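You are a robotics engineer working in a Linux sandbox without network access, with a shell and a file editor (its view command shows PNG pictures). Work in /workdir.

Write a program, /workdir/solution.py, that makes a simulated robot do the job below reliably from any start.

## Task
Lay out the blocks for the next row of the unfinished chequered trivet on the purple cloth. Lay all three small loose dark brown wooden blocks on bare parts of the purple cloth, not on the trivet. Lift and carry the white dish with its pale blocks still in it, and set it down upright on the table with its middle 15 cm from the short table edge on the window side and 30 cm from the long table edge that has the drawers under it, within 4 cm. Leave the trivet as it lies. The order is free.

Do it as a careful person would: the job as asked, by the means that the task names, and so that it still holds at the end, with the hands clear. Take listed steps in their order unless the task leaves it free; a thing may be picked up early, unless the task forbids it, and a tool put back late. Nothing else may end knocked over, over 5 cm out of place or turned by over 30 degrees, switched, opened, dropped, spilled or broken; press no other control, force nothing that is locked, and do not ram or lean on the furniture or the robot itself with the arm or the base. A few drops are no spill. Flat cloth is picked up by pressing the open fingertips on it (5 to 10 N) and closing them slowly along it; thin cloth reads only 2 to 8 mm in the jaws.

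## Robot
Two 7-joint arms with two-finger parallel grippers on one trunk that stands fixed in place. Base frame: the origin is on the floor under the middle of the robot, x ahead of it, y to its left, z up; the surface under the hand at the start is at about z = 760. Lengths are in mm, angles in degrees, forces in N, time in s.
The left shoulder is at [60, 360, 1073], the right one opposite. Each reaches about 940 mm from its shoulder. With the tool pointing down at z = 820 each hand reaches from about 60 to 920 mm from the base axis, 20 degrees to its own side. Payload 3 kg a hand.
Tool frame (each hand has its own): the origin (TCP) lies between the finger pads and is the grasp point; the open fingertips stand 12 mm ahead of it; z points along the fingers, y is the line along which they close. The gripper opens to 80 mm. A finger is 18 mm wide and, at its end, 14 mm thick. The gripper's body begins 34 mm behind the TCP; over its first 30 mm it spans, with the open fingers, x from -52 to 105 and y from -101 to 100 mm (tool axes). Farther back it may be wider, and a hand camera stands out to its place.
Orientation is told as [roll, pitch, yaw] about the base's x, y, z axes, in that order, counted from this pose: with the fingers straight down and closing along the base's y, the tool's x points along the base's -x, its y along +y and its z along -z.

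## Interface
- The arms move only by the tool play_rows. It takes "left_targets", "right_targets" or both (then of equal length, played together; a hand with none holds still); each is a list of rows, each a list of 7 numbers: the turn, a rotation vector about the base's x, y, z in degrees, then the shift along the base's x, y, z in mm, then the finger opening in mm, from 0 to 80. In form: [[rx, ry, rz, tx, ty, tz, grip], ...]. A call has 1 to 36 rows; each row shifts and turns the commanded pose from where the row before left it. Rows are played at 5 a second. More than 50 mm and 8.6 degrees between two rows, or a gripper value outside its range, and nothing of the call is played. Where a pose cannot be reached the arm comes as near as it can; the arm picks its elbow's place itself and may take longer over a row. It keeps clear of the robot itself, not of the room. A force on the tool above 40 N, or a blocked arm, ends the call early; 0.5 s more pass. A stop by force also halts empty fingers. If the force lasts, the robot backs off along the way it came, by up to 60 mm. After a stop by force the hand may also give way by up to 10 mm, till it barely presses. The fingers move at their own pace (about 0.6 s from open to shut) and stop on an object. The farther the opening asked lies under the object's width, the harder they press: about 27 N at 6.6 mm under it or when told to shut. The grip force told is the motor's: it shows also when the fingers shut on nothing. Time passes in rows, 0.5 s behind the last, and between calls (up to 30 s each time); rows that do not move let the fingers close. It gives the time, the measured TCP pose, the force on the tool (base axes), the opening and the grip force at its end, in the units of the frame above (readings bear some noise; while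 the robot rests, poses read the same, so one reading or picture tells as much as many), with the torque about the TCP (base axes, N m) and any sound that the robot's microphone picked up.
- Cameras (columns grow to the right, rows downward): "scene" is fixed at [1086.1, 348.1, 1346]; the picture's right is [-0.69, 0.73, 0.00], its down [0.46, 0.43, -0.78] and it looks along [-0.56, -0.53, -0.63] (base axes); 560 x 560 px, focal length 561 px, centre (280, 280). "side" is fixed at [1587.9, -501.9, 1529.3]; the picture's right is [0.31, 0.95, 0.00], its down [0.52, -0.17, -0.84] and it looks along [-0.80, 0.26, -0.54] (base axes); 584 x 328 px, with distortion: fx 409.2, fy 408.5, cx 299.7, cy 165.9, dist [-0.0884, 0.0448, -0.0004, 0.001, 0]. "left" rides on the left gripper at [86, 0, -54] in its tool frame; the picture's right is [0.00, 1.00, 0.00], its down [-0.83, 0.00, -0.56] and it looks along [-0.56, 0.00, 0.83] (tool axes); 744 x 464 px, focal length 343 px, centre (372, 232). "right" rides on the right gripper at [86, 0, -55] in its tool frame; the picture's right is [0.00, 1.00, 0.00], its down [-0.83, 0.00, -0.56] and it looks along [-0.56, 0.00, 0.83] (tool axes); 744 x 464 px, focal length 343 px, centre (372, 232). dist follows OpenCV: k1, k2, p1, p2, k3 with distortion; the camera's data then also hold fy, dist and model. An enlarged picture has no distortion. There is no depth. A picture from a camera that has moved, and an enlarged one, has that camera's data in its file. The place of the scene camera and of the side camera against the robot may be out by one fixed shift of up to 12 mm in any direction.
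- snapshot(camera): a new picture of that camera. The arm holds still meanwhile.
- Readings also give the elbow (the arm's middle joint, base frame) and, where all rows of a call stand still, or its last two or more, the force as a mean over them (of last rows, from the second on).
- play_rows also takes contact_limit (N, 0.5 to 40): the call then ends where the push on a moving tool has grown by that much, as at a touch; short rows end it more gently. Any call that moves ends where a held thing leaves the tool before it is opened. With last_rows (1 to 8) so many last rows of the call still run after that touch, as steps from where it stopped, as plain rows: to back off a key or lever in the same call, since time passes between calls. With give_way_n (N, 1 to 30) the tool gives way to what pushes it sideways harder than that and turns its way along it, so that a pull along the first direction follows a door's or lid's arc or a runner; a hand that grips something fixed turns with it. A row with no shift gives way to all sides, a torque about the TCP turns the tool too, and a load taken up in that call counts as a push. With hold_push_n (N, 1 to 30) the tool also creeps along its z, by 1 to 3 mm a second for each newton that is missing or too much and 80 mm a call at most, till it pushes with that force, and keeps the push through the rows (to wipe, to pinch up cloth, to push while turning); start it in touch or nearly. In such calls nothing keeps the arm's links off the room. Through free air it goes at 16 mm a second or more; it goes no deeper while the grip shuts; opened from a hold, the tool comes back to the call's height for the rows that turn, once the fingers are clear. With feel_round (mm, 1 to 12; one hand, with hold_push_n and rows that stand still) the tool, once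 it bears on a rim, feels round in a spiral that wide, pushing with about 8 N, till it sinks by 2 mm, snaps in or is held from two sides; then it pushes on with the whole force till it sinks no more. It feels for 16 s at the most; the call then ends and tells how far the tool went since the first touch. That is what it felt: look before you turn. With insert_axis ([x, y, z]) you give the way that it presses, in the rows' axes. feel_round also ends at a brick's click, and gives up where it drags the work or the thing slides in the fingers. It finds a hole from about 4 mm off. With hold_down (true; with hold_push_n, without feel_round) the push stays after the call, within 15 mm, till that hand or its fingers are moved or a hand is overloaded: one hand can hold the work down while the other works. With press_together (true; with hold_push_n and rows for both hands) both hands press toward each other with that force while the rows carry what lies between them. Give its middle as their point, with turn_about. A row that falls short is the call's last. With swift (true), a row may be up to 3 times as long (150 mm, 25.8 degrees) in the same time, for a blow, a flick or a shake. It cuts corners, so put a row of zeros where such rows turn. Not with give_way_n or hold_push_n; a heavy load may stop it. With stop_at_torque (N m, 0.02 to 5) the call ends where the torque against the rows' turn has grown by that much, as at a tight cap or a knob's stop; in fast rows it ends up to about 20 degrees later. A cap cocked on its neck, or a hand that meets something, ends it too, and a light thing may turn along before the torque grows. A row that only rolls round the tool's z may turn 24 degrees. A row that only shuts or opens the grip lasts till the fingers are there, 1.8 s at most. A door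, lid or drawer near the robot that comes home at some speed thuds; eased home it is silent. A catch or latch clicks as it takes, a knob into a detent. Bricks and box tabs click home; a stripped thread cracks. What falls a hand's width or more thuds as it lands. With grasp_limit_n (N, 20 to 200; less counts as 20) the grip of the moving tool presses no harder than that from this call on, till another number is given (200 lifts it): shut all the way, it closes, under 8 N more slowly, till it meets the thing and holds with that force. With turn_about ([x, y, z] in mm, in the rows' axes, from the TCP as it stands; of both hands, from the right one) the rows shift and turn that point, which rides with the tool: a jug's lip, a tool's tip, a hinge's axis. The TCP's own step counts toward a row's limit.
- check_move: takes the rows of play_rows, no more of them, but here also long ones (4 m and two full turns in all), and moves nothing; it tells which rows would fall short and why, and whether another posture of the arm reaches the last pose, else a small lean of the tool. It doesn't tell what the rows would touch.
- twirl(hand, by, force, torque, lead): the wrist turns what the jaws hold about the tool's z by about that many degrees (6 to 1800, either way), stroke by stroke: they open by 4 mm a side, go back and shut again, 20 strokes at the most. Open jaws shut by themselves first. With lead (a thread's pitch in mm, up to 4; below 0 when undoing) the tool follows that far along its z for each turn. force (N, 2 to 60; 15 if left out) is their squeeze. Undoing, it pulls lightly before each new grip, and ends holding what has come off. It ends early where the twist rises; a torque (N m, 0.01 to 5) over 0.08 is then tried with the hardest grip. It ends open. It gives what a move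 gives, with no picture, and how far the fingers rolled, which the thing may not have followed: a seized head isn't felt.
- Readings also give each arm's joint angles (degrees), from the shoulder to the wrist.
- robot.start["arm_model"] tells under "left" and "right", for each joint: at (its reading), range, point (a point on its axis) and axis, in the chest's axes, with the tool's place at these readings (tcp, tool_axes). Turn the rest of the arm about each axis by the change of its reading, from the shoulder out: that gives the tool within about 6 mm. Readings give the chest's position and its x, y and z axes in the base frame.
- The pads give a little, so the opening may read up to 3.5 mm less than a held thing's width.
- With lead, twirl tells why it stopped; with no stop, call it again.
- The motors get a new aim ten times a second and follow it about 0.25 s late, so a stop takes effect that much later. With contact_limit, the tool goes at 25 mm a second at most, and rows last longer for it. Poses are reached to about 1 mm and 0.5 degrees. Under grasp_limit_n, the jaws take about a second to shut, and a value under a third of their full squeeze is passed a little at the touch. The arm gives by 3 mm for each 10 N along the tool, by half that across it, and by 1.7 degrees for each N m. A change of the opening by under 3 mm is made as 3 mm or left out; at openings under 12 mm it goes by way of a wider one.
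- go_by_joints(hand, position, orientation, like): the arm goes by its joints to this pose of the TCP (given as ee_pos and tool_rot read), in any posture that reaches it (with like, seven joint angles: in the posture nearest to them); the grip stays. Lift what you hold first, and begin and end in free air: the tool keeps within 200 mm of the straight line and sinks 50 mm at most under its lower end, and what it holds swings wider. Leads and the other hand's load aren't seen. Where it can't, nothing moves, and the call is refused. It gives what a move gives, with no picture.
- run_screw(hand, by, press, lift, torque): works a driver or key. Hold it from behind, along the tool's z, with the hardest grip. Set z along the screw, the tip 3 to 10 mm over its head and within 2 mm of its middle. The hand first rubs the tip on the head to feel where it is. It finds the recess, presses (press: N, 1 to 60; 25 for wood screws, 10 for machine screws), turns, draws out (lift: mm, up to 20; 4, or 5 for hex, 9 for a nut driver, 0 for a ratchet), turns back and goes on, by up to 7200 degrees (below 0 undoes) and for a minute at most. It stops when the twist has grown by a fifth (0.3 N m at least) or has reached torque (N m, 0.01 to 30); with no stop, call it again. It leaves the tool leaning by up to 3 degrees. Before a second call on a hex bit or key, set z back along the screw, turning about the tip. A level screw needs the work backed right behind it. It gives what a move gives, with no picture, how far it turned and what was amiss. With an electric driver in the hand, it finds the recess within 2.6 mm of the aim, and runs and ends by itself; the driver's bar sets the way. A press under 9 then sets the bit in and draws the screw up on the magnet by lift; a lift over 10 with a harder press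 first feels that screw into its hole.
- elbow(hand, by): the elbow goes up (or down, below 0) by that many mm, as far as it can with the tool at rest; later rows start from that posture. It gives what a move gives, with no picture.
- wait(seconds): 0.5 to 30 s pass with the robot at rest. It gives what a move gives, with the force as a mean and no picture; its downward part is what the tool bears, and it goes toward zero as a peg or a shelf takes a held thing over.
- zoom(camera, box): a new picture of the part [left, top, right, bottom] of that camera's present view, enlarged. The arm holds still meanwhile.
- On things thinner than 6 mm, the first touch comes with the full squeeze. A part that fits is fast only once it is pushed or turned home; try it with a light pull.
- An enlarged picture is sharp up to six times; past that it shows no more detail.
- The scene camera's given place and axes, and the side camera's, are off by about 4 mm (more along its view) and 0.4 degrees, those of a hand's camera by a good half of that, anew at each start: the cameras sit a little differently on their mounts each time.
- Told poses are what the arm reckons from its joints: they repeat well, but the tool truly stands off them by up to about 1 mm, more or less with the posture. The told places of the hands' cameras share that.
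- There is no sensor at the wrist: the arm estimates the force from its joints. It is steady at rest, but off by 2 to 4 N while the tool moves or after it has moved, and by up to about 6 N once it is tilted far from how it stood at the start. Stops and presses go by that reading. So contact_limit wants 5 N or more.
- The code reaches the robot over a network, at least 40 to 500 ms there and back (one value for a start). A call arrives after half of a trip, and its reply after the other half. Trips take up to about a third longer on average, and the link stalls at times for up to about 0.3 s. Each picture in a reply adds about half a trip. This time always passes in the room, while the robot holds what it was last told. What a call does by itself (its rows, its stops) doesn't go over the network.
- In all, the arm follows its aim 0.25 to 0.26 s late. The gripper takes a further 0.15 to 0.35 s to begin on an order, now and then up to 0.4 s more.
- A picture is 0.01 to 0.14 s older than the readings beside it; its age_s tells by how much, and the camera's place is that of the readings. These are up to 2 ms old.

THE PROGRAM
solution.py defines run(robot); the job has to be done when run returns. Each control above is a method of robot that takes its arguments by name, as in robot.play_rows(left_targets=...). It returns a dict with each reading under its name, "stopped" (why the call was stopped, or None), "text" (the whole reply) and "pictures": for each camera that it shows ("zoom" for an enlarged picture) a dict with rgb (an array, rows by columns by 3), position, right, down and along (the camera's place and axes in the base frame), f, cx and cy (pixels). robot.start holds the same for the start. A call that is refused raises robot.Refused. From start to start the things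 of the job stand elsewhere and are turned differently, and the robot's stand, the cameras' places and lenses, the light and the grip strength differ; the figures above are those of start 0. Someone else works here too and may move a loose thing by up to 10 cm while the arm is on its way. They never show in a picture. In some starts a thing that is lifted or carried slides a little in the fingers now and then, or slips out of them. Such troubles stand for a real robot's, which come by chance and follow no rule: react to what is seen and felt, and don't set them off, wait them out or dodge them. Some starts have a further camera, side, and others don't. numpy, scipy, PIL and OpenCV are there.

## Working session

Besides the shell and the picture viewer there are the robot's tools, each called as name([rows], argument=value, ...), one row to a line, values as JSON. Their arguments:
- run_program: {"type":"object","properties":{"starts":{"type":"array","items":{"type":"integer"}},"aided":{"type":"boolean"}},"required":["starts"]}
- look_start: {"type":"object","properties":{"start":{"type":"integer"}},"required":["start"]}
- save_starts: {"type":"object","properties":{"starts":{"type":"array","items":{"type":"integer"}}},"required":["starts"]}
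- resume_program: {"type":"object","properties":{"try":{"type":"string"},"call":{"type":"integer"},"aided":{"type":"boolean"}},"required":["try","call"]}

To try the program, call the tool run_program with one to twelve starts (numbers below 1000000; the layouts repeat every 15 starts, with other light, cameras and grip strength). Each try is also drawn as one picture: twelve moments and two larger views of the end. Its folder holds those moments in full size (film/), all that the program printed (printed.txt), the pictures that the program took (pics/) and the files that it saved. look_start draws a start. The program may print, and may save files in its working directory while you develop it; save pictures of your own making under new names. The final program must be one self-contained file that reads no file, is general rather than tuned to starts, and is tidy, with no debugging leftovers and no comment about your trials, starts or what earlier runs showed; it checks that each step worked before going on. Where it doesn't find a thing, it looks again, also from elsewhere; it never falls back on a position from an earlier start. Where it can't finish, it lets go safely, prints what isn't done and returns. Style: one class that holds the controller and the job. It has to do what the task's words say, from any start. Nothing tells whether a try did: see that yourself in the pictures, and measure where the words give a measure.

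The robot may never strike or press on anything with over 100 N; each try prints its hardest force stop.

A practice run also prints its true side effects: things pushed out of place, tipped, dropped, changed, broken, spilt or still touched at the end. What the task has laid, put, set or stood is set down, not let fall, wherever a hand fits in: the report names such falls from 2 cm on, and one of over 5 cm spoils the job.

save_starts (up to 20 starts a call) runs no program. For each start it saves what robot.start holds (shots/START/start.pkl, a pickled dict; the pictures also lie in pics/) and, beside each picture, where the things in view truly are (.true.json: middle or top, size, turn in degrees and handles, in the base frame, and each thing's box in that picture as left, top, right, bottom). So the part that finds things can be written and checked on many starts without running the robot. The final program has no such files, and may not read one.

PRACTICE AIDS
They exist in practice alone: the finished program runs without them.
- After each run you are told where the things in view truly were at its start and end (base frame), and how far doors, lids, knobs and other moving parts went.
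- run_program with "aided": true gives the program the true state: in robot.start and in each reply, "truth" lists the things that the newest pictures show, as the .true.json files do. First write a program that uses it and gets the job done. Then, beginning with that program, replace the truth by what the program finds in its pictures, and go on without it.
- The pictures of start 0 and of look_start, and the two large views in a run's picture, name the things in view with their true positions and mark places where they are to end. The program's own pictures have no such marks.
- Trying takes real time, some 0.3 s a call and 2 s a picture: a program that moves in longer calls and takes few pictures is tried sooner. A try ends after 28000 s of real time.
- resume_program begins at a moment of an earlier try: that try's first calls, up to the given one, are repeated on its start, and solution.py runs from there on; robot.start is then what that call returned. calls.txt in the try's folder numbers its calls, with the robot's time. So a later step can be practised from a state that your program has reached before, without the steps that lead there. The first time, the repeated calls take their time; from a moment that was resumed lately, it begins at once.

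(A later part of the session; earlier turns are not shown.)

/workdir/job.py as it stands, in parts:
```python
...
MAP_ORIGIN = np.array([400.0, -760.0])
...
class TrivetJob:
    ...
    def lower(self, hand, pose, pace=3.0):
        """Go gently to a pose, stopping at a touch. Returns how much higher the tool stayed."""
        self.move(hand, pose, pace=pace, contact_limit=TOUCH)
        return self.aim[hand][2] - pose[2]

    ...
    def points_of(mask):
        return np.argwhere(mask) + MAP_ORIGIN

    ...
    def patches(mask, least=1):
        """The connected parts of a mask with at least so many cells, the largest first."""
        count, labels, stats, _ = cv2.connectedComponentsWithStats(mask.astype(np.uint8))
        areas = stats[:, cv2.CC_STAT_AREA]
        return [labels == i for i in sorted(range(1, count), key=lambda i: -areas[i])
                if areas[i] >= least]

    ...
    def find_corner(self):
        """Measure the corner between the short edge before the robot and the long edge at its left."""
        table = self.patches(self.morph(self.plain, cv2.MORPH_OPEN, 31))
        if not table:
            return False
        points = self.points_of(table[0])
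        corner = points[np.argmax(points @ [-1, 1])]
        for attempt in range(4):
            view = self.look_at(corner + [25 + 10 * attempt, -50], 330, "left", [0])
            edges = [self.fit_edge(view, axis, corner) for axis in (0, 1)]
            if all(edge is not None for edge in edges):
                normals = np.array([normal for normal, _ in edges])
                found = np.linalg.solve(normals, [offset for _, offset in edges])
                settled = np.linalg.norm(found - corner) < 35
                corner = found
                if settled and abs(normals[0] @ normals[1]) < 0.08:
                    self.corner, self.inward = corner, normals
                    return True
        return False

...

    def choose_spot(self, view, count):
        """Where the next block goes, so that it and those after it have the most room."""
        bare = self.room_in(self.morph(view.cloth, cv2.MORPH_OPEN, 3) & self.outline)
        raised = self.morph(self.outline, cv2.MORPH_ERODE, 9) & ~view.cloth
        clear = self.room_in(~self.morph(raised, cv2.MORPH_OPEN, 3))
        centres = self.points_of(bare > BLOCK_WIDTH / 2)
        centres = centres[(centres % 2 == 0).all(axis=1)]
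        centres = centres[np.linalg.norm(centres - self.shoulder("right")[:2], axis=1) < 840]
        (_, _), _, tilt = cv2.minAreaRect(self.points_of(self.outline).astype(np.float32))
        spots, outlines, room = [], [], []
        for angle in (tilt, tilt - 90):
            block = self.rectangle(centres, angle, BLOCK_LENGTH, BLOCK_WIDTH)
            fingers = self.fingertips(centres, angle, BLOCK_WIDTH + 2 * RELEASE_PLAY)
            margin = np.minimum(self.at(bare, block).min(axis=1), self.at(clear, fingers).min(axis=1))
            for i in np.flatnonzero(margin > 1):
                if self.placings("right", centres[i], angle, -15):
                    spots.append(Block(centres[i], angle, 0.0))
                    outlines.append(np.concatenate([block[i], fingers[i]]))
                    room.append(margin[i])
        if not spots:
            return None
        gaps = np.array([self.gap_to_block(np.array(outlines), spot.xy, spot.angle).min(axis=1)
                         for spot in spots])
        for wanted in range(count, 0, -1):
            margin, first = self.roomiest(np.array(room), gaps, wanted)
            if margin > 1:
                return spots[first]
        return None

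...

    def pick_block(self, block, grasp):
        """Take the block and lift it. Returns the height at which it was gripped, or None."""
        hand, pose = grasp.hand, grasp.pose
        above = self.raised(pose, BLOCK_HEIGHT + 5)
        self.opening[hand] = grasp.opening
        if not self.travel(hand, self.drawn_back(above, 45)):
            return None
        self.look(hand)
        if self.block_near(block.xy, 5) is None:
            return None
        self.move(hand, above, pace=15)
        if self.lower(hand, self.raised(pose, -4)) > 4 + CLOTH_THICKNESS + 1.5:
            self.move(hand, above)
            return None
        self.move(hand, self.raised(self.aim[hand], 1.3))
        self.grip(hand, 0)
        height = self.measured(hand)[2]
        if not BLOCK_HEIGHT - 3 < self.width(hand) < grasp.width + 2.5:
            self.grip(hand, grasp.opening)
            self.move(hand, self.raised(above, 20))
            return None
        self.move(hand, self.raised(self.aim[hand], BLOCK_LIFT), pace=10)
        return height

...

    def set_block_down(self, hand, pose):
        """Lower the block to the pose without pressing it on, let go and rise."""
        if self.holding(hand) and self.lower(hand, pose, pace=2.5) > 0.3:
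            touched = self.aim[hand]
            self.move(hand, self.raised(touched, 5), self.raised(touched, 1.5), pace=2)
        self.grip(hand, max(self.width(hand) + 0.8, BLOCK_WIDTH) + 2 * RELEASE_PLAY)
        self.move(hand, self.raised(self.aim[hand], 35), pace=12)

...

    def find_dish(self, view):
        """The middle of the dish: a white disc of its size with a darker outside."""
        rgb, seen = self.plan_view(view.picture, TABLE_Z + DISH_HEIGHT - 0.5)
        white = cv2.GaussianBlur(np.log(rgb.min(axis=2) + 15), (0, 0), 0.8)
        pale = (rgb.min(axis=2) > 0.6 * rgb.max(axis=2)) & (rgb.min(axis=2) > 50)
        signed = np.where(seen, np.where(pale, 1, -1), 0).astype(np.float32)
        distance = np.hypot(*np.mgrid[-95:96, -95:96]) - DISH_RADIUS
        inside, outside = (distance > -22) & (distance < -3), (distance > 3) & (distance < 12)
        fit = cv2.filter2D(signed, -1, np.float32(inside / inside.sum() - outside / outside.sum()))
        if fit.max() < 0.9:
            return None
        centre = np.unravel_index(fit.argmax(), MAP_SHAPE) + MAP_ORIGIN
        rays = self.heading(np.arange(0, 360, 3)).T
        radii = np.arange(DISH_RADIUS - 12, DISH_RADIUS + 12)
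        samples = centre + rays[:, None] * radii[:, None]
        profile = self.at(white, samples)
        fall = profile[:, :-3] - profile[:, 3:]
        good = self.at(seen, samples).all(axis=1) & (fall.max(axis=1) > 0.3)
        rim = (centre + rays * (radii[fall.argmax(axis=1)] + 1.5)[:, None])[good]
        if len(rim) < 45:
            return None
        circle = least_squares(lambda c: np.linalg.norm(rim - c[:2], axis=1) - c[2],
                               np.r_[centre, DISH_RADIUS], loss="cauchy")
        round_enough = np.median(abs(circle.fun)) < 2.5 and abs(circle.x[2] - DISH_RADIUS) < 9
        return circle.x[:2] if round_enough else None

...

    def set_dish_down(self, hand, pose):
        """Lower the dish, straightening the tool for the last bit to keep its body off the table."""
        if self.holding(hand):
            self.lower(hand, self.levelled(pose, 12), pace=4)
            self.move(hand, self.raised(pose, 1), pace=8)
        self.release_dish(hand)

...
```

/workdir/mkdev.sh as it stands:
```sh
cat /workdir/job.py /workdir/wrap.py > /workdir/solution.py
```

View /workdir/v/a.png

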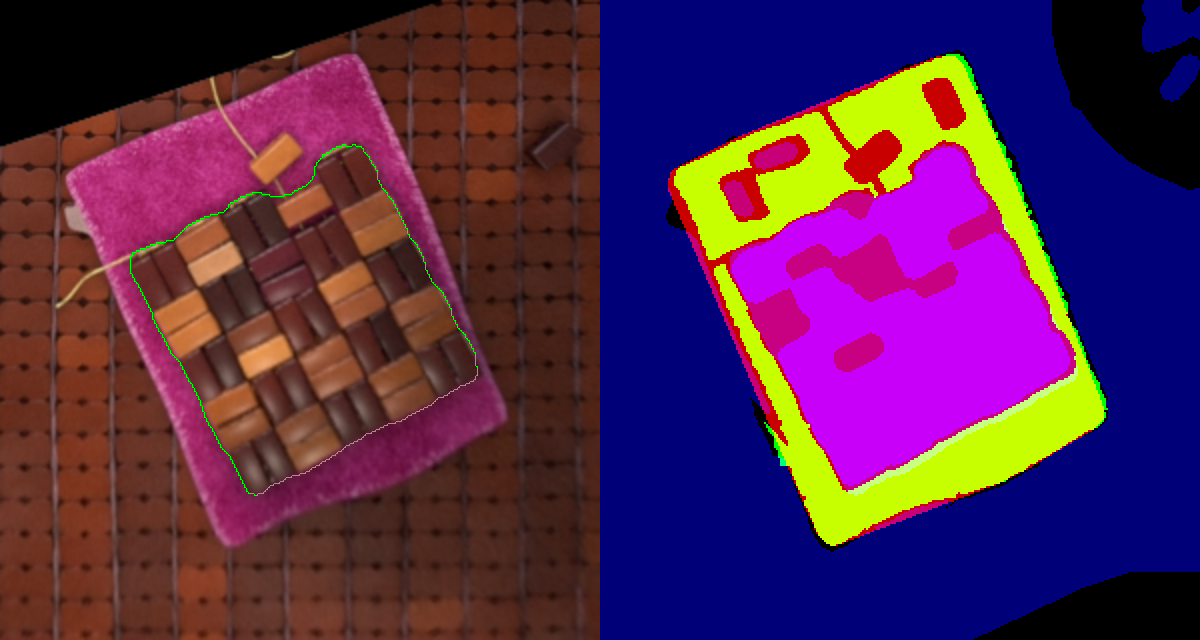

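```bash
cd /workdir; python - <<'E'
s=open('job.py').read()
s=s.replace("""        points = self.points_of(table[0])
        corner = points[np.argmax(points @ [-1, 1])]
""","""        ahead = table[0][:, table[0].any(axis=0)].argmax(axis=0)
        front = table[0][int(np.median(ahead)) + 30:][:60]
        front = self.patches(front)[0]
        corner = MAP_ORIGIN + [np.median(ahead), np.flatnonzero(front.mean(axis=0) > 0.5).max()]
""")
open('job.py','w').write(s)
E
cat > tr.py <<'E'
import sys,re
# compact trace: python tr.py run [level]
run=sys.argv[1]; lvl=int(sys.argv[2]) if len(sys.argv)>2 else 0
last=None; n='';t=''
for l in open(f'runs/{run}/trace.txt'):
    l=l.rstrip()
    m=re.match(r'\s+#(\d+)( t[\d.]+)?',l)
    if m:
        n=m.group(1); t=m.group(2) or t
        tail=l.split('] ')[-1].strip() if ' M[' in l else ''
        if tail and (lvl or 'contact' not in tail.lower() and 'touch' not in tail.lower()) and not tail.endswith(']'): print(l.strip()[:330])
        elif lvl>1 and ' M[' in l: print(l.strip()[:200])
        continue
    if l.startswith('        truth'):
        T=eval(l[14:])
        if last is not None:
            ch=[x for x in T if not any(sum(abs(a-b) for a,b in zip(x[:3],y[:3]))<4 for y in last)]
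            if ch: print(f'   #{n}{t} truth changed:',' '.join('(%.0f,%.0f,%.0f y%.0f t%s)'%x for x in ch))
        else: print('truth',' '.join('(%.0f,%.0f y%.0f)'%(x[0],x[1],x[3]) for x in T))
        last=(last or [])+T if last is None else T+[y for y in last if False]
        continue
    k=l[2:].split(' ')[0]
    if l.startswith('> '):
        if k in('survey',) or (k=='look' and lvl>1): print(f'#{n}',l)
        if k=='pick_block' and lvl: print(l[:150])
        continue
    if l.startswith('< '):
        l=re.sub(r' +cpu.*','',l); l=re.sub(r'\.0?(?=[ \],])','',l); l=re.sub(r'  +',' ',l)
        if k in('look',):
            if lvl>1: print(l[:200])
            continue
        if k in('survey','set_block_down','set_dish_down') or (k=='find_dish' and 'None' in l): continue
        if not lvl and (k in ('choose_spot','find_dish') and 'None' not in l or l.strip() in('< carry_block = True','< find_cloth = True')): continue
        print(f'#{n}',l[2:170])
    elif not l.startswith(' ['): print(l[:200])
E
sh mkdev.sh; python tr.py 008_start0
```

```text
# > survey []
truth (728,114 y-158) (773,38 y-49) (655,-91 y-81) (750,-470 y180)
#26 calibrate = None [-0.5 0.3 0.7 -0 -0 0 ]
#35 calibrate = None [ 1.6 -2.7 0.4 0 0 0 ]
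#43 find_corner = False [None, None]
#43 > survey [1]
#64 find_corner = True [[554.6 366.5], [[ 1 0]
#77 plan_transfer = [G(right,[653.5 -92.5 772 0 0 99 ],o27,c4), [ 796 -170 772 0 0 23.2]]
#81 t173.2 right n6 [653.3, -92.6, 772.3] [0.1, -0.3, 98.8] w26.7 F[-0.6, 1.0, 0.0] M[-0.01, -0.1, 0.0] stopped in row 6 (right hand): the force on the tool changed by as much as was asked; the commanded pose now lies on the row's line, as far along as the tool got
#84 pick_block = 773.4
   #90 t188.6 truth changed: (798,-168,767 y-157 t2)
#93 plan_transfer = [G(left,[773.6 37.1 772 0 0 -48 ],o27,c1), [710 10 772 0 0 -52]]
#97 t205.2 left n6 [775.8, 35.1, 772.7] [0.0, 0.1, -48.2] w27.5 F[-2.3, 1.1, 1.7] M[-0.1, -0.29, 0.21] stopped in row 6 (left hand): the force on the tool changed by as much as was asked; the commanded pose now lies on the row's line, as far along as the tool got
#100 pick_block = 774.1
   #107 t224.9 truth changed: (707,13,764 y-52 t0)
#109 plan_transfer = [G(right,[705.8 12.1 772 0 0 -51 ],o27,c4), [ 776 -148 772 0 0 -66.8]]
#113 t236.2 right n6 [706.4, 13.6, 772.3] [0.0, 0.3, -50.8] w27.3 F[-1.1, 0.2, 0.4] M[0.13, -0.12, -0.1] stopped in row 6 (right hand): the force on the tool changed by as much as was asked; the commanded pose now lies on the row's line, as far along as the tool got
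#116 pick_block = 773.4
   #122 t251.0 truth changed: (777,-150,767 y-67 t8)
#138 plan_transfer = [G(right,[727.3 113.8 773.9 0 -15 21 ],o27,c8), [750 -66 773.9 0 -15 23.2]]
#146 pick_block = 774.2
   #152 t315.1 truth changed: (752,-67,768 y-156 t7)
#152 lay_blocks = True
#154 plan_dish = [right, [ 670.2 -458.4 781.8 -22 0 80 ], [628.6 81.9 781.8 -22 0 80 ]]
#161 pick_dish = True
   #168 t356.2 truth changed: (707,75,772 y-177 t0)
#168 move_dish = True
```

run_program(starts=[1,2,3,4], aided=true)

```text
start 1: the program ran to its end; ended at 306 s after 115 calls; force stops 0; side effects: none; picture: runs/009_start1/film.png
truly, at the start (base frame, mm): dark wooden block middle [706.0, -15.0, 764.0], turned 137.0 degrees; microfibre cloth middle [850.0, -45.0, 761.0], its own corners [[910.0, 65.0, 762.0], [727.0, -11.0, 762.0], [789.0, -157.0, 762.0], [974.0, -76.0, 762.0]], 100% lying open; dark wooden block middle [804.0, 111.0, 764.0], turned -174.0 degrees; dark wooden block middle [626.0, -63.0, 764.0], turned -52.0 degrees; white dish middle [750.0, -420.0, 772.0], turned 180.0 degrees; bamboo mat top [1300.0, -211.0, 760.0], turned 180.0 degrees; line spool middle [686.0, -269.0, 771.0], turned 180.0 degrees; spool line middle [745.0, -283.0, 764.0]; pale wooden block middle [716.0, -397.0, 768.0], turned -33.0 degrees; threading needle middle [690.0, -143.0, 761.0], turned -80.0 degrees; pale wooden block middle [747.0, -394.0, 776.0], turned 7.0 degrees; pale wooden block middle [740.0, -397.0, 768.0], turned -69.0 degrees; pale wooden block middle [741.0, -418.0, 776.0], turned 32.0 degrees; pale wooden block middle [753.0, -388.0, 768.0], turned -68.0 degrees; pale wooden block middle [736.0, -426.0, 768.0], turned -69.0 degrees; pale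 wooden block middle [751.0, -423.0, 768.0], turned -66.0 degrees
truly, at the end (base frame, mm): dark wooden block middle [780.0, -95.0, 767.0], turned 114.0 degrees; microfibre cloth middle [850.0, -45.0, 761.0], its own corners [[910.0, 65.0, 762.0], [727.0, -11.0, 762.0], [789.0, -157.0, 762.0], [974.0, -76.0, 762.0]], 100% lying open; dark wooden block middle [752.0, -17.0, 768.0], turned -157.0 degrees; dark wooden block middle [799.0, -117.0, 767.0], turned 23.0 degrees; white dish middle [706.0, 124.0, 772.0], turned -177.0 degrees; bamboo mat top [1300.0, -211.0, 760.0], turned 180.0 degrees; rubber stamp middle [615.0, -550.0, 797.0], turned 180.0 degrees; ink pad middle [750.0, -570.0, 768.0], turned -90.0 degrees; line spool middle [686.0, -269.0, 771.0], turned 180.0 degrees
truly, parts that move: block pair turns from 0 (shut) to 16 (open) degrees: -0.1 at the start, -0.1 to -0 on the way, -0 at the end; block pair turns from 0 (shut) to 16 (open) degrees: -0.1 at the start, -0.1 to -0 on the way, -0 at the end; block pair turns from 0 (shut) to 16 (open) degrees: -1.5 at the start, -1.5 to -1.5 on the way, -1.5 at the end; block pair turns from 0 (shut) to 16 (open) degrees: 0 at the start, 0 to 0.1 on the way, 0.1 at the end; block pair turns from 0 (shut) to 16 (open) degrees: 0.1 at the start, 0.1 to 0.1 on the way, 0.1 at the end; block pair turns from 0 (shut) to 16 (open) degrees: 0.1 at the start, 0.1 to 0.1 on the way, 0.1 at the end; block pair turns from 0 (shut) to 16 (open) degrees: 0 at the start, 0 to 0.1 on the way, 0.1 at the end; block pair turns from 0 (shut) to 16 (open) degrees: -0.1 at the start, -0.1 to -0 on the way, -0 at the end
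Done: the blocks lie on the cloth and the dish stands at its place.

start 2: the program ran to its end; ended at 454 s after 158 calls; force stops 0; side effects: none; picture: runs/009_start2/film.png
truly, at the start (base frame, mm): dark wooden block middle [878.0, 135.0, 764.0], turned 90.0 degrees; microfibre cloth middle [850.0, 5.0, 761.0], its own corners [[910.0, 115.0, 762.0], [727.0, 39.0, 762.0], [789.0, -107.0, 762.0], [974.0, -26.0, 762.0]], 100% lying open; dark wooden block middle [631.0, 133.0, 764.0], turned 42.0 degrees; dark wooden block middle [679.0, 126.0, 764.0], turned 19.0 degrees; white dish middle [750.0, -370.0, 772.0], turned 180.0 degrees; bamboo mat top [1300.0, -160.0, 760.0], turned -180.0 degrees; line spool middle [686.0, -218.0, 771.0], turned 180.0 degrees; block pair middle [787.0, 33.0, 767.0], turned to -0.1 degrees (shut 0.0, open 16.0); working line middle [732.0, -17.0, 762.0]; block pair middle [810.0, 46.0, 767.0], turned to -0.1 degrees (shut 0.0, open 16.0); outer strung block middle [779.0, -2.0, 766.0], turned -48.0 degrees; block pair middle [832.0, 58.0, 767.0], turned to -1.5 degrees (shut 0.0, open 16.0); inner strung block middle [801.0, 12.0, 766.0], turned -62.0 degrees; threading needle middle [690.0, -92.0, 761.0], turned -80.0 degrees; block pair middle [822.0, 23.0, 766.0], turned to -0.1 degrees (shut 0.0, open 16.0); block pair middle [855.0, 70.0, 767.0], turned to 0.0 degrees (shut 0.0, open 16.0)
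truly, at the end (base frame, mm): dark wooden block middle [747.0, 34.0, 768.0], turned 24.0 degrees; microfibre cloth middle [850.0, 5.0, 761.0], its own corners [[910.0, 115.0, 762.0], [728.0, 39.0, 762.0], [789.0, -106.0, 762.0], [974.0, -26.0, 762.0]], 100% lying open; dark wooden block middle [798.0, -69.0, 767.0], turned 23.0 degrees; dark wooden block middle [775.0, -48.0, 767.0], turned -67.0 degrees; white dish middle [750.0, -370.0, 772.0], turned 180.0 degrees; bamboo mat top [1300.0, -160.0, 760.0], turned -180.0 degrees; rubber stamp middle [615.0, -500.0, 797.0], turned -180.0 degrees; ink pad middle [750.0, -520.0, 768.0], turned -90.0 degrees; pale wooden block middle [717.0, -347.0, 768.0], turned -32.0 degrees; pale wooden block middle [747.0, -402.0, 768.0], turned -67.0 degrees; pale wooden block middle [736.0, -375.0, 768.0], turned -69.0 degrees; pale wooden block middle [754.0, -400.0, 776.0], turned -1.0 degrees; pale wooden block middle [741.0, -367.0, 776.0], turned 32.0 degrees; pale wooden block middle [751.0, -372.0, 768.0], turned -66.0 degrees; pale wooden block middle [762.0, -399.0, 768.0], turned -67.0 degrees; pale wooden block middle [740.0, -347.0, 768.0], turned -69.0 degrees
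truly, parts that move: block pair turns from 0 (shut) to 16 (open) degrees: -0.1 at the start, -0.1 to -0 on the way, -0 at the end; block pair turns from 0 (shut) to 16 (open) degrees: -0.1 at the start, -0.1 to -0 on the way, -0 at the end; block pair turns from 0 (shut) to 16 (open) degrees: -1.5 at the start, -1.5 to -1.5 on the way, -1.5 at the end; block pair turns from 0 (shut) to 16 (open) degrees: -0.1 at the start, -0.1 to -0 on the way, -0 at the end; block pair turns from 0 (shut) to 16 (open) degrees: 0 at the start, 0 to 0.1 on the way, 0.1 at the end; block pair turns from 0 (shut) to 16 (open) degrees: 0.1 at the start, 0.1 to 0.1 on the way, 0.1 at the end; block pair turns from 0 (shut) to 16 (open) degrees: -0.8 at the start, -0.8 to -0.8 on the way, -0.8 at the end; block pair turns from 0 (shut) to 16 (open) degrees: 0.1 at the start, 0.1 to 0.1 on the way, 0.1 at the end
Not done: the dish was not seen at its place.

start 3: the program ran to its end; ended at 453 s after 174 calls; force stops 1, the hardest at 40 N; side effects: none; picture: runs/009_start3/film.png
truly, at the start (base frame, mm): dark wooden block middle [701.0, 210.0, 764.0], turned 25.0 degrees; microfibre cloth middle [850.0, 5.0, 761.0], its own corners [[910.0, 115.0, 762.0], [727.0, 39.0, 762.0], [789.0, -107.0, 762.0], [974.0, -26.0, 762.0]], 100% lying open; dark wooden block middle [680.0, 70.0, 764.0], turned -48.0 degrees; dark wooden block middle [811.0, 131.0, 764.0], turned -29.0 degrees; white dish middle [750.0, -370.0, 772.0], turned 180.0 degrees; line spool middle [686.0, -218.0, 771.0], turned 180.0 degrees; threading needle middle [690.0, -92.0, 761.0], turned -80.0 degrees; spool line middle [745.0, -233.0, 764.0]; working line middle [732.0, -17.0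, 762.0]; pale wooden block middle [717.0, -347.0, 768.0], turned -32.0 degrees; pale wooden block middle [748.0, -344.0, 776.0], turned 8.0 degrees; pale wooden block middle [740.0, -347.0, 768.0], turned -69.0 degrees; pale wooden block middle [753.0, -337.0, 768.0], turned -68.0 degrees; pale wooden block middle [741.0, -367.0, 776.0], turned 32.0 degrees; outer strung block middle [779.0, -2.0, 766.0], turned -48.0 degrees; pale wooden block middle [736.0, -375.0, 768.0], turned -69.0 degrees
truly, at the end (base frame, mm): dark wooden block middle [797.0, -44.0, 766.0], turned 22.0 degrees; microfibre cloth middle [850.0, 5.0, 761.0], its own corners [[910.0, 115.0, 762.0], [727.0, 39.0, 762.0], [789.0, -107.0, 762.0], [974.0, -26.0, 762.0]], 100% lying open; dark wooden block middle [804.0, -79.0, 767.0], turned 24.0 degrees; dark wooden block middle [749.0, 33.0, 768.0], turned 23.0 degrees; white dish middle [706.0, 175.0, 772.0], turned -178.0 degrees; rubber stamp middle [615.0, -500.0, 797.0], turned -180.0 degrees; ink pad middle [750.0, -520.0, 768.0], turned -90.0 degrees
truly, parts that move: block pair turns from 0 (shut) to 16 (open) degrees: -0.1 at the start, -0.1 to -0 on the way, -0 at the end; block pair turns from 0 (shut) to 16 (open) degrees: -1.5 at the start, -1.5 to -1.5 on the way, -1.5 at the end; block pair turns from 0 (shut) to 16 (open) degrees: -0.1 at the start, -0.1 to -0 on the way, -0 at the end; block pair turns from 0 (shut) to 16 (open) degrees: 0 at the start, 0 to 0.1 on the way, 0.1 at the end; block pair turns from 0 (shut) to 16 (open) degrees: 0.1 at the start, 0.1 to 0.1 on the way, 0.1 at the end; block pair turns from 0 (shut) to 16 (open) degrees: -0.1 at the start, -0.1 to -0 on the way, -0 at the end; block pair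 turns from 0 (shut) to 16 (open) degrees: -0.8 at the start, -0.8 to -0.8 on the way, -0.8 at the end; block pair turns from 0 (shut) to 16 (open) degrees: 0 at the start, 0 to 0 on the way, 0 at the end
The block at [1109. -150.] is out of reach.
Done: the blocks lie on the cloth and the dish stands at its place.

start 4: the program ran to its end; ended at 277 s after 113 calls; force stops 0; side effects: none; picture: runs/009_start4/film.png
truly, at the start (base frame, mm): dark wooden block middle [625.0, 8.0, 764.0], turned -7.0 degrees; microfibre cloth middle [850.0, 5.0, 761.0], its own corners [[910.0, 115.0, 762.0], [727.0, 39.0, 762.0], [789.0, -107.0, 762.0], [974.0, -26.0, 762.0]], 100% lying open; dark wooden block middle [628.0, 217.0, 764.0], turned -48.0 degrees; dark wooden block middle [611.0, -94.0, 764.0], turned 42.0 degrees; white dish middle [750.0, -370.0, 772.0], turned 180.0 degrees; line spool middle [686.0, -218.0, 771.0], turned 180.0 degrees; pale wooden block middle [717.0, -347.0, 768.0], turned -32.0 degrees; pale wooden block middle [748.0, -344.0, 776.0], turned 8.0 degrees; pale wooden block middle [741.0, -367.0, 776.0], turned 32.0 degrees; rubber stamp middle [615.0, -500.0, 797.0], turned -180.0 degrees; pale wooden block middle [740.0, -347.0, 768.0], turned -69.0 degrees; spool line middle [745.0, -233.0, 764.0]; pale wooden block middle [736.0, -375.0, 768.0], turned -69.0 degrees; pale wooden block middle [753.0, -337.0, 768.0], turned -68.0 degrees; pale wooden block middle [751.0, -372.0, 768.0], turned -66.0 degrees; pale wooden block middle [761.0, -376.0, 776.0], turned 15.0 degrees
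truly, at the end (base frame, mm): dark wooden block middle [780.0, -47.0, 767.0], turned -68.0 degrees; microfibre cloth middle [850.0, 5.0, 761.0], its own corners [[910.0, 115.0, 762.0], [727.0, 39.0, 762.0], [788.0, -106.0, 762.0], [974.0, -26.0, 762.0]], 100% lying open; dark wooden block middle [751.0, 36.0, 768.0], turned 25.0 degrees; dark wooden block middle [798.0, -72.0, 767.0], turned 24.0 degrees; white dish middle [704.0, 175.0, 772.0], turned -178.0 degrees; rubber stamp middle [615.0, -500.0, 797.0], turned -180.0 degrees; ink pad middle [750.0, -520.0, 768.0], turned -90.0 degrees
truly, parts that move: block pair turns from 0 (shut) to 16 (open) degrees: -0.1 at the start, -0.1 to -0.1 on the way, -0.1 at the end; block pair turns from 0 (shut) to 16 (open) degrees: -0.1 at the start, -0.1 to -0 on the way, -0 at the end; block pair turns from 0 (shut) to 16 (open) degrees: -1.5 at the start, -1.5 to -1.5 on the way, -1.5 at the end; block pair turns from 0 (shut) to 16 (open) degrees: -0.1 at the start, -0.1 to -0 on the way, -0 at the end; block pair turns from 0 (shut) to 16 (open) degrees: 0 at the start, 0 to 0.1 on the way, 0.1 at the end; block pair turns from 0 (shut) to 16 (open) degrees: 0.1 at the start, 0.1 to 0.1 on the way, 0.1 at the end; block pair turns from 0 (shut) to 16 (open) degrees: -0.1 at the start, -0.1 to -0 on the way, -0 at the end; block pair turns from 0 (shut) to 16 (open) degrees: -0.8 at the start, -0.8 to -0.8 on the way, -0.8 at the end
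Done: the blocks lie on the cloth and the dish stands at its place.
```

```bash
cd /workdir; sed -i "s/if tail and (lvl or 'contact' not in tail.lower() and 'touch' not in tail.lower())/if tail and (lvl or 'as much as was asked' not in tail)/" tr.py; for s in 2 3; do echo == $s; python tr.py 009_start$s; done; for s in 1 4; do echo == $s; python tr.py 009_start$s | grep -v 'plan_transfer\|pick_block = 7'; done
```

```text
== 2
# > survey []
truth (878,135 y90) (631,133 y42) (679,126 y19) (750,-370 y180)
#26 calibrate = None [-2.1 -0.6 1.9 -0 -0 -0 ]
#36 calibrate = None [-0 -0 -2.2 -0 -0 -0 ]
#38 find_corner = True [[554.6 468.3], [[ 1 0]
#51 plan_transfer = [G(right,[628.8 134.6 772 0 0 39 ],o27,c0), [796 -70 772 0 0 23.4]]
#58 pick_block = 773.6
   #64 t163.8 truth changed: (798,-69,767 y23 t2)
#66 plan_transfer = [G(right,[676.8 126.1 772 0 0 18 ],o27,c1), [774 -44 772 0 0 -66.6]]
#73 pick_block = 773.5
   #79 t196.6 truth changed: (775,-48,767 y-67 t7)
#88 plan_transfer = [G(left,[877.9 135.6 774.4 0 -21 -3 ],o39,c46), [670 70 774.4 0 -21 -13.1]]
#96 pick_block = 777.9
   #103 t271.0 truth changed: (670,71,764 y75 t0)
#105 plan_transfer = [G(left,[ 668.4 71.2 772 0 0 -105 ],o27,c4), [ 750 34 772 0 0 -156.6]]
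#113 pick_block = 774.1
   #121 t323.9 truth changed: (747,34,768 y24 t7)
#121 lay_blocks = True
#123 plan_dish = [right, [ 673.4 -341.7 781.8 -22 0 70 ], [633.2 197.9 781.8 -22 0 70 ]]
#125 pick_dish = False
#127 plan_dish = [right, [ 674.6 -342 781.8 -22 0 70 ], [633.2 197.9 781.8 -22 0 70 ]]
#129 pick_dish = False
#131 plan_dish = [right, [ 674.2 -341.8 781.8 -22 0 70 ], [633.2 197.9 781.8 -22 0 70 ]]
#133 pick_dish = False
#135 plan_dish = [right, [ 674.5 -341.8 781.8 -22 0 70 ], [633.2 197.9 781.8 -22 0 70 ]]
#137 pick_dish = False
#139 plan_dish = [right, [ 674.3 -342.1 781.8 -22 0 70 ], [633.2 197.9 781.8 -22 0 70 ]]
#141 pick_dish = False
#143 plan_dish = [right, [ 674.6 -342 781.8 -22 0 70 ], [633.2 197.9 781.8 -22 0 70 ]]
#145 pick_dish = False
#147 plan_dish = [right, [ 674.2 -342 781.8 -22 0 70 ], [633.2 197.9 781.8 -22 0 70 ]]
#150 pick_dish = False
#152 plan_dish = [right, [ 674.5 -341.9 781.8 -22 0 70 ], [633.2 197.9 781.8 -22 0 70 ]]
#154 pick_dish = False
#156 plan_dish = [right, [ 674.4 -341.9 781.8 -22 0 70 ], [633.2 197.9 781.8 -22 0 70 ]]
#156 move_dish = False
== 3
# > survey []
truth (701,210 y25) (680,70 y-48) (811,131 y-29) (750,-370 y180)
#26 calibrate = None [-1.7 0.5 3.5 -0 0 0 ]
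#35 calibrate = None [-3.5 3 0.3 0 -0.1 -0 ]
#37 find_corner = True [[553.5 467.8], [[ 1 0]
#44 plan_transfer = [G(right,[681.2 69.4 773.1 0 -8 -48 ],o27,c8), [804 -78 773.1 0 -8 22.8]]
#51 pick_block = 775.0
   #57 t127.6 truth changed: (804,-79,767 y24 t3)
#60 plan_transfer = [G(left,[ 700.3 209.4 775 0 33 -156 ],o27,c24), [ 792 -46 775 0 33 -157.2]]
#67 pick_block = 776.2
   #75 t175.7 truth changed: (797,-44,766 y22 t0)
#86 plan_transfer = [G(left,[811.6 130.7 772 0 0 -30 ],o27,c1), [752 36 772 0 0 22.8]]
#92 t217.2 left n1 [811.5, 131.2, 772.5] [0.3, 0.1, -29.8] w20.7 F[1.2, -0.7, 2.0] M[0.01, 0.14, 0.1] stopped in row 1 (left hand): the force on the tool passed its limit at 40 N (the readings are from after the stop); the commanded pose is now the measured one
#94 pick_block = None
#108 plan_transfer = [G(left,[848.5 93.5 774.4 0 -21 15 ],o27,c32), [752 36 774.4 0 -21 22.8]]
#111 pick_block = None
#121 plan_transfer = [None, None]
#141 plan_transfer = [G(left,[811.1 130.4 772 0 0 -30 ],o27,c1), [750 34 772 0 0 22.8]]
#148 pick_block = 773.8
   #155 t394.7 truth changed: (749,33,768 y23 t2)
#155 lay_blocks = True
#158 plan_dish = [right, [ 673.4 -356.2 781.8 -22 0 80 ], [628 184.3 781.8 -22 0 80 ]]
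#165 pick_dish = True
   #172 t438.3 truth changed: (706,175,772 y-178 t0)
#172 move_dish = True
== 1
# > survey []
truth (706,-15 y137) (804,111 y-174) (626,-63 y-52) (750,-420 y180)
#26 calibrate = None [-0.8 -1.1 0.7 0 0 -0 ]
#35 calibrate = None [-0.2 -0.5 -0.3 0 -0 -0 ]
#37 find_corner = True [[556.2 417.3], [[ 1 0]
   #58 t143.7 truth changed: (799,-117,767 y23 t0)
   #73 t175.0 truth changed: (780,-95,767 y114 t6)
   #97 t241.1 truth changed: (752,-17,768 y-157 t7)
#97 lay_blocks = True
#99 plan_dish = [right, [ 674.4 -406.3 781.8 -22 0 80 ], [630.7 133.8 781.8 -22 0 80 ]]
#106 pick_dish = True
   #113 t291.0 truth changed: (706,124,772 y-177 t0)
#113 move_dish = True
== 4
# > survey []
truth (625,8 y-7) (628,217 y-48) (611,-94 y42) (750,-370 y180)
#26 calibrate = None [-0.4 -0.8 1.2 0.1 0 -0 ]
#35 calibrate = None [-1.6 1.7 1.4 -0 -0 -0 ]
#37 find_corner = True [[554.7 467.2], [[ 1 0]
   #57 t129.6 truth changed: (798,-72,767 y24 t3)
   #78 t171.1 truth changed: (779,-47,768 y-67 t1)
   #95 t216.6 truth changed: (751,36,768 y25 t4)
#95 lay_blocks = True
#97 plan_dish = [right, [ 674.7 -356.3 781.8 -22 0 80 ], [628.7 182.9 781.8 -22 0 80 ]]
#104 pick_dish = True
   #111 t262.8 truth changed: (704,175,772 y-178 t0)
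#111 move_dish = True
```

```bash
cd /workdir; python tr.py 009_start2 2 | sed -n '/lay_blocks = True/,$p' | grep -v 'look' | head -12;  echo; python tr.py 009_start3 2 | sed -n '/#60 plan_tr/,/#111 pick/p' | cut -c1-260
```

```text
#121 lay_blocks = True
#122 t329.4 right n16 [760.1, -366.8, 967.9] [0.3, 15.1, -0.3] w20.1 F[-0.6, 1.3, 0.1] M[-0.2, 0.02, -0.02]
#123 find_dish = [ 747.7 -368.7]
#123 plan_dish = [right, [ 673.4 -341.7 781.8 -22 0 70 ], [633.2 197.9 781.8 -22 0 70 ]]
#124 t336.3 right n18 [648.0, -331.3, 844.5] [-21.8, 0.2, 70.0] w23.2 F[-0.7, 0.7, 1.2] M[-0.15, -0.01, 0.27]
#125 find_dish = [ 742.3 -369.3]
#125 pick_dish = False
#126 t343.2 right n23 [690.0, -367.0, 962.5] [0.3, 25.1, 179.4] w23.2 F[-1.1, 1.3, -0.1] M[-0.32, -0.07, 0.01]
#127 find_dish = [ 748.9 -369 ]
#127 plan_dish = [right, [ 674.6 -342 781.8 -22 0 70 ], [633.2 197.9 781.8 -22 0 70 ]]
#128 t350.6 right n23 [650.5, -331.8, 844.7] [-21.7, 0.1, 70.0] w23.2 F[0.5, 0.8, 1.5] M[-0.12, 0.05, 0.09]
#129 find_dish = [ 742.9 -369.9]

#60 plan_transfer = [G(left,[ 700.3 209.4 775 0 33 -156 ],o27,c24), [ 792 -46 775 0 33 -157.2]]
> pick_block [B([700.3 209.4],24,0.36), G(left,[ 700.3  209.4  775.     0.    33.  -156. ],o27,c24)]
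#61 t145.2 left n28 [675.0, 198.0, 825.2] [-0.2, 33.2, -156.6] w27.0 F[-1.2, 1.3, 3.0] M[-0.17, 0.07, -0.02]
#61 > look [left]
< look = view [B([700.6 208.8],24,0.37), B([811.3 129.3],153,0.43), B([807 -79.6],24,0.48), B([1108.8 -150.2],54,0.26)]
#63 t146.9 left n3 [698.3, 207.9, 787.9] [-0.3, 33.1, -156.6] w27.0 F[-0.2, 0.2, 1.3] M[-0.03, -0.04, 0.0]
#64 t148.9 left n6 [697.5, 207.3, 775.2] [-0.2, 33.1, -156.6] w27.0 F[0.1, 0.9, 3.2] M[-0.12, 0.04, -0.02] stopped in row 6 (left hand): the force on the tool changed by as much as was asked; the commanded pose now lies on the row's line, as far along as the t
#65 t149.6 left n1 [697.6, 207.5, 776.2] [-0.3, 33.1, -156.6] w27.0 F[0.2, 1.2, 2.4] M[-0.11, -0.02, -0.07]
#66 t150.8 left n1 [697.5, 207.5, 776.2] [-0.3, 33.1, -156.6] w12.0 F[0.2, 1.2, 2.5] M[-0.13, -0.01, -0.07]
#67 t151.8 left n2 [697.5, 207.6, 794.1] [-0.3, 33.1, -156.6] w12.0 F[-0.9, 0.4, 0.7] M[0.02, -0.19, -0.04]
#67 pick_block = 776.2
#68 t155.6 left n16 [792.3, -46.5, 794.0] [0.1, 33.2, -156.8] w12.0 F[-1.4, 0.9, 2.7] M[-0.21, 0.0, -0.15]
#68 carry_block = True
#69 t157.3 left n6 [792.4, -45.9, 779.2] [0.0, 33.2, -156.8] w12.0 F[0.0, 0.9, 3.1] M[-0.22, 0.12, -0.04]
#70 t158.5 left n1 [792.5, -45.8, 779.1] [0.0, 33.2, -156.8] w20.1 F[0.0, 0.9, 3.1] M[-0.21, 0.13, -0.03]
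#71 t159.7 left n3 [792.9, -45.2, 814.0] [0.0, 33.2, -156.8] w20.1 F[0.3, -0.5, 1.4] M[-0.02, 0.02, 0.1]
#72 t167.5 left n36 [529.0, 370.0, 976.1] [0.1, 8.7, -41.9] w20.1 F[1.0, -0.7, 1.1] M[0.02, 0.01, 0.05]
#73 t170.5 left n12 [432.2, 521.3, 999.6] [-0.3, -0.1, 0.1] w20.1 F[1.5, -0.6, 0.2] M[0.11, 0.04, 0.13]
#74 t175.7 right n22 [772.5, -30.3, 876.4] [0.0, -4.8, 25.1] w20.1 F[-0.3, -0.4, -0.2] M[0.13, -0.1, 0.14]
#74 > look [right]
   #75 t175.7 truth changed: (797,-44,766 y22 t0)
< look = view [B([797.6 -44.8],24,0.42), B([807.3 -80.3],24,0.49), B([813 134.4],141,0.30), B([859 -81.5],15,0.26), B([1108.8 -150.2],54,0.26)]
#75 choose_spot = B([752 36],23,0.00)
#76 t184.0 right n32 [809.9, -98.5, 850.8] [0.0, 24.9, -160.9] w20.1 F[0.1, 0.6, -1.7] M[0.02, -0.13, -0.02]
#76 > look [right]
< look = view [B([795.9 -43.3],21,0.35), B([807.3 -80.3],24,0.49), B([813 134.4],141,0.30), B([1108.8 -150.2],54,0.26)]
#78 t186.5 right n4 [730.8, -48.7, 865.8] [-0.2, 25.3, -155.3] w20.1 F[-0.1, 0.1, -1.5] M[0.02, -0.18, 0.0]
#78 > look [right]
< look = view [B([797.8 -44.5],21,0.41), B([806.7 -80.2],24,0.48), B([813 134.4],141,0.30), B([1108.8 -150.2],54,0.26)]
#79 choose_spot = B([752 36],23,0.00)
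#80 t189.0 right n5 [810.7, -98.6, 935.6] [0.0, 25.1, -160.4] w20.1 F[0.3, 0.8, -0.3] M[-0.12, 0.02, 0.04]
#80 > look [right]
< look = view [B([796.8 -44.2],21,0.47), B([804.7 -79.4],24,0.48), B([811.9 132.8],153,0.36), B([1108.8 -150.2],54,0.26)]
#82 t198.0 right n36 [534.7, -406.5, 984.9] [-0.1, 6.9, 54.2] w20.1 F[-0.8, -0.5, -1.0] M[0.15, -0.13, 0.11]
#83 t201.2 right n13 [431.6, -521.2, 1002.7] [0.1, 0.0, 0.2] w20.1 F[0.7, 0.2, 0.0] M[0.09, 0.13, 0.15]
#84 t205.7 left n20 [816.8, 133.9, 865.0] [-0.2, -5.0, -16.8] w20.1 F[0.1, 0.0, 2.0] M[-0.01, -0.07, 0.13]
#85 t206.5 left n1 [813.1, 132.5, 864.7] [-0.2, -5.1, -16.8] w20.1 F[2.0, -0.4, 1.4] M[0.02, 0.05, 0.09]
#85 > look [left]
< look = view [B([777.5 68 ],21,0.25), B([811.6 130.7],150,0.39), B([841.5 95 ],15,0.29), B([804.7 -79.4],24,0.48), B([1108.8 -150.2],54,0.26)]
#86 plan_transfer = [G(left,[811.6 130.7 772 0 0 -30 ],o27,c1), [752 36 772 0 0 22.8]]
> pick_block [B([811.6 130.7],150,0.39), G(left,[811.6 130.7 772.    0.    0.  -30. ],o27,c1)]
#87 t210.8 left n4 [811.0, 131.1, 830.2] [0.1, 0.0, -30.0] w27.0 F[1.1, 0.0, 1.9] M[0.03, -0.06, 0.14]
#87 > look [left]
< look = view [B([807 80],18,0.31), B([811.6 130.6],150,0.38), B([837 95],45,0.28), B([804.7 -79.4],24,0.48), B([1108.8 -150.2],54,0.26)]
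#89 t213.5 left n4 [811.2, 130.8, 785.6] [0.1, 0.0, -29.9] w27.0 F[0.8, -0.9, 2.1] M[0.09, 0.01, 0.22]
#90 t215.3 left n6 [811.5, 130.7, 772.1] [0.0, 0.0, -29.9] w27.0 F[-1.2, 0.5, 7.6] M[-0.01, 0.2, 0.09]
#91 t216.1 left n1 [811.5, 130.7, 772.1] [0.0, 0.0, -29.9] w27.0 F[-0.2, 0.1, 6.2] M[0.0, 0.2, 0.11]
#92 t217.2 left n1 [811.5, 131.2, 772.5] [0.3, 0.1, -29.8] w20.7 F[1.2, -0.7, 2.0] M[0.01, 0.14, 0.1] stopped in row 1 (left hand): the force on the tool passed its limit at 40 N (the readings are from after the stop); the commanded pose is now the measured on
#93 t218.0 left n1 [811.8, 130.7, 772.4] [0.2, 0.1, -29.9] w26.7 F[1.0, -1.0, 1.6] M[0.04, 0.06, 0.1]
#94 t218.9 left n1 [811.9, 130.8, 803.7] [0.2, 0.0, -29.8] w26.7 F[2.0, 1.2, 1.5] M[-0.05, 0.11, 0.11]
#94 pick_block = None
#95 t224.5 left n25 [429.2, 519.7, 999.1] [-0.2, -0.2, 0.1] w26.7 F[1.9, -0.6, 0.4] M[0.01, 0.07, -0.03]
#96 t229.5 right n22 [774.3, -30.2, 879.4] [0.0, -4.8, 24.8] w20.1 F[0.1, -0.9, -0.5] M[-0.1, 0.05, 0.18]
#96 > look [right]
< look = view [B([768.5 61 ],15,0.24), B([796.9 -44.8],21,0.45), B([807 -79.9],24,0.49), B([811.9 133.8],138,0.31), B([837 95],45,0.28), B([1108.8 -150.2],54,0.26)]
#97 choose_spot = B([752 36],23,0.00)
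#98 t236.0 right n23 [431.3, -520.8, 1002.6] [0.2, 0.1, 0.6] w20.1 F[0.7, 1.8, -2.3] M[-0.16, 0.08, 0.15]
#99 t240.9 left n22 [778.1, 54.9, 862.6] [0.2, 0.0, -22.6] w26.7 F[1.0, 0.2, 2.0] M[0.05, -0.02, 0.13]
#99 > look [left]
< look = view [B([792.7 -38.9],27,0.31), B([801.9 -74.3],9,0.41), B([811.4 131.1],150,0.36), B([1108.8 -150.2],54,0.26)]
#101 t246.9 left n23 [429.5, 519.2, 999.1] [0.0, -0.2, 0.1] w26.7 F[1.6, -0.2, 2.0] M[0.04, 0.06, 0.03]
#102 t251.8 right n22 [774.1, -30.5, 878.8] [0.1, -4.9, 25.0] w20.1 F[-1.0, -0.5, -0.6] M[-0.06, -0.17, 0.1]
#102 > look [right]
< look = view [B([796.8 -44.4],24,0.47), B([806.5 -79.8],24,0.49), B([812.6 134.5],147,0.30), B([1108.8 -150.2],54,0.26)]
#103 choose_spot = B([752 36],23,0.00)
#104 t258.3 right n23 [431.0, -521.2, 1002.0] [0.1, -0.2, 0.4] w20.1 F[-0.2, 0.4, -1.4] M[-0.07, 0.0, 0.0]
#105 t262.9 left n20 [759.2, 63.2, 942.1] [0.2, 5.2, -22.6] w26.7 F[0.8, 1.7, 0.7] M[-0.19, 0.03, 0.09]
#105 > look [left]
< look = view [B([804.5 -80.2],24,0.43), B([796 -45],21,0.29), B([810.8 130.4],153,0.37), B([840.5 92.7],12,0.27), B([1108.8 -150.2],54,0.26)]
#107 t271.5 left n32 [790.3, 109.2, 849.6] [0.2, 25.0, 160.9] w26.7 F[0.5, -0.5, 3.4] M[0.15, 0.06, 0.03]
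#107 > look [left]
< look = view [B([811.1 130 ],153,0.40), B([848.5 93.5],15,0.25), B([804.5 -80.2],24,0.43), B([1108.8 -150.2],54,0.26)]
#108 plan_transfer = [G(left,[848.5 93.5 774.4 0 -21 15 ],o27,c32), [752 36 774.4 0 -21 22.8]]
> pick_block [B([848.5  93.5],15,0.25), G(left,[848.5  93.5 774.4   0.  -21.   15. ],o27,c32)]
#109 t280.0 left n36 [832.8, 89.5, 870.1] [-0.1, -19.7, 9.1] w26.7 F[-0.2, 0.8, 2.2] M[-0.1, -0.06, 0.0]
#110 t281.2 left n3 [834.0, 88.2, 829.5] [0.2, -21.3, 15.1] w26.7 F[-0.5, 0.3, 2.3] M[-0.01, -0.03, 0.15]
#110 > look [left]
< look = view [B([810.6 129.9],153,0.38), B([804.5 -80.2],24,0.43), B([1108.8 -150.2],54,0.26)]
#111 pick_block = None
```

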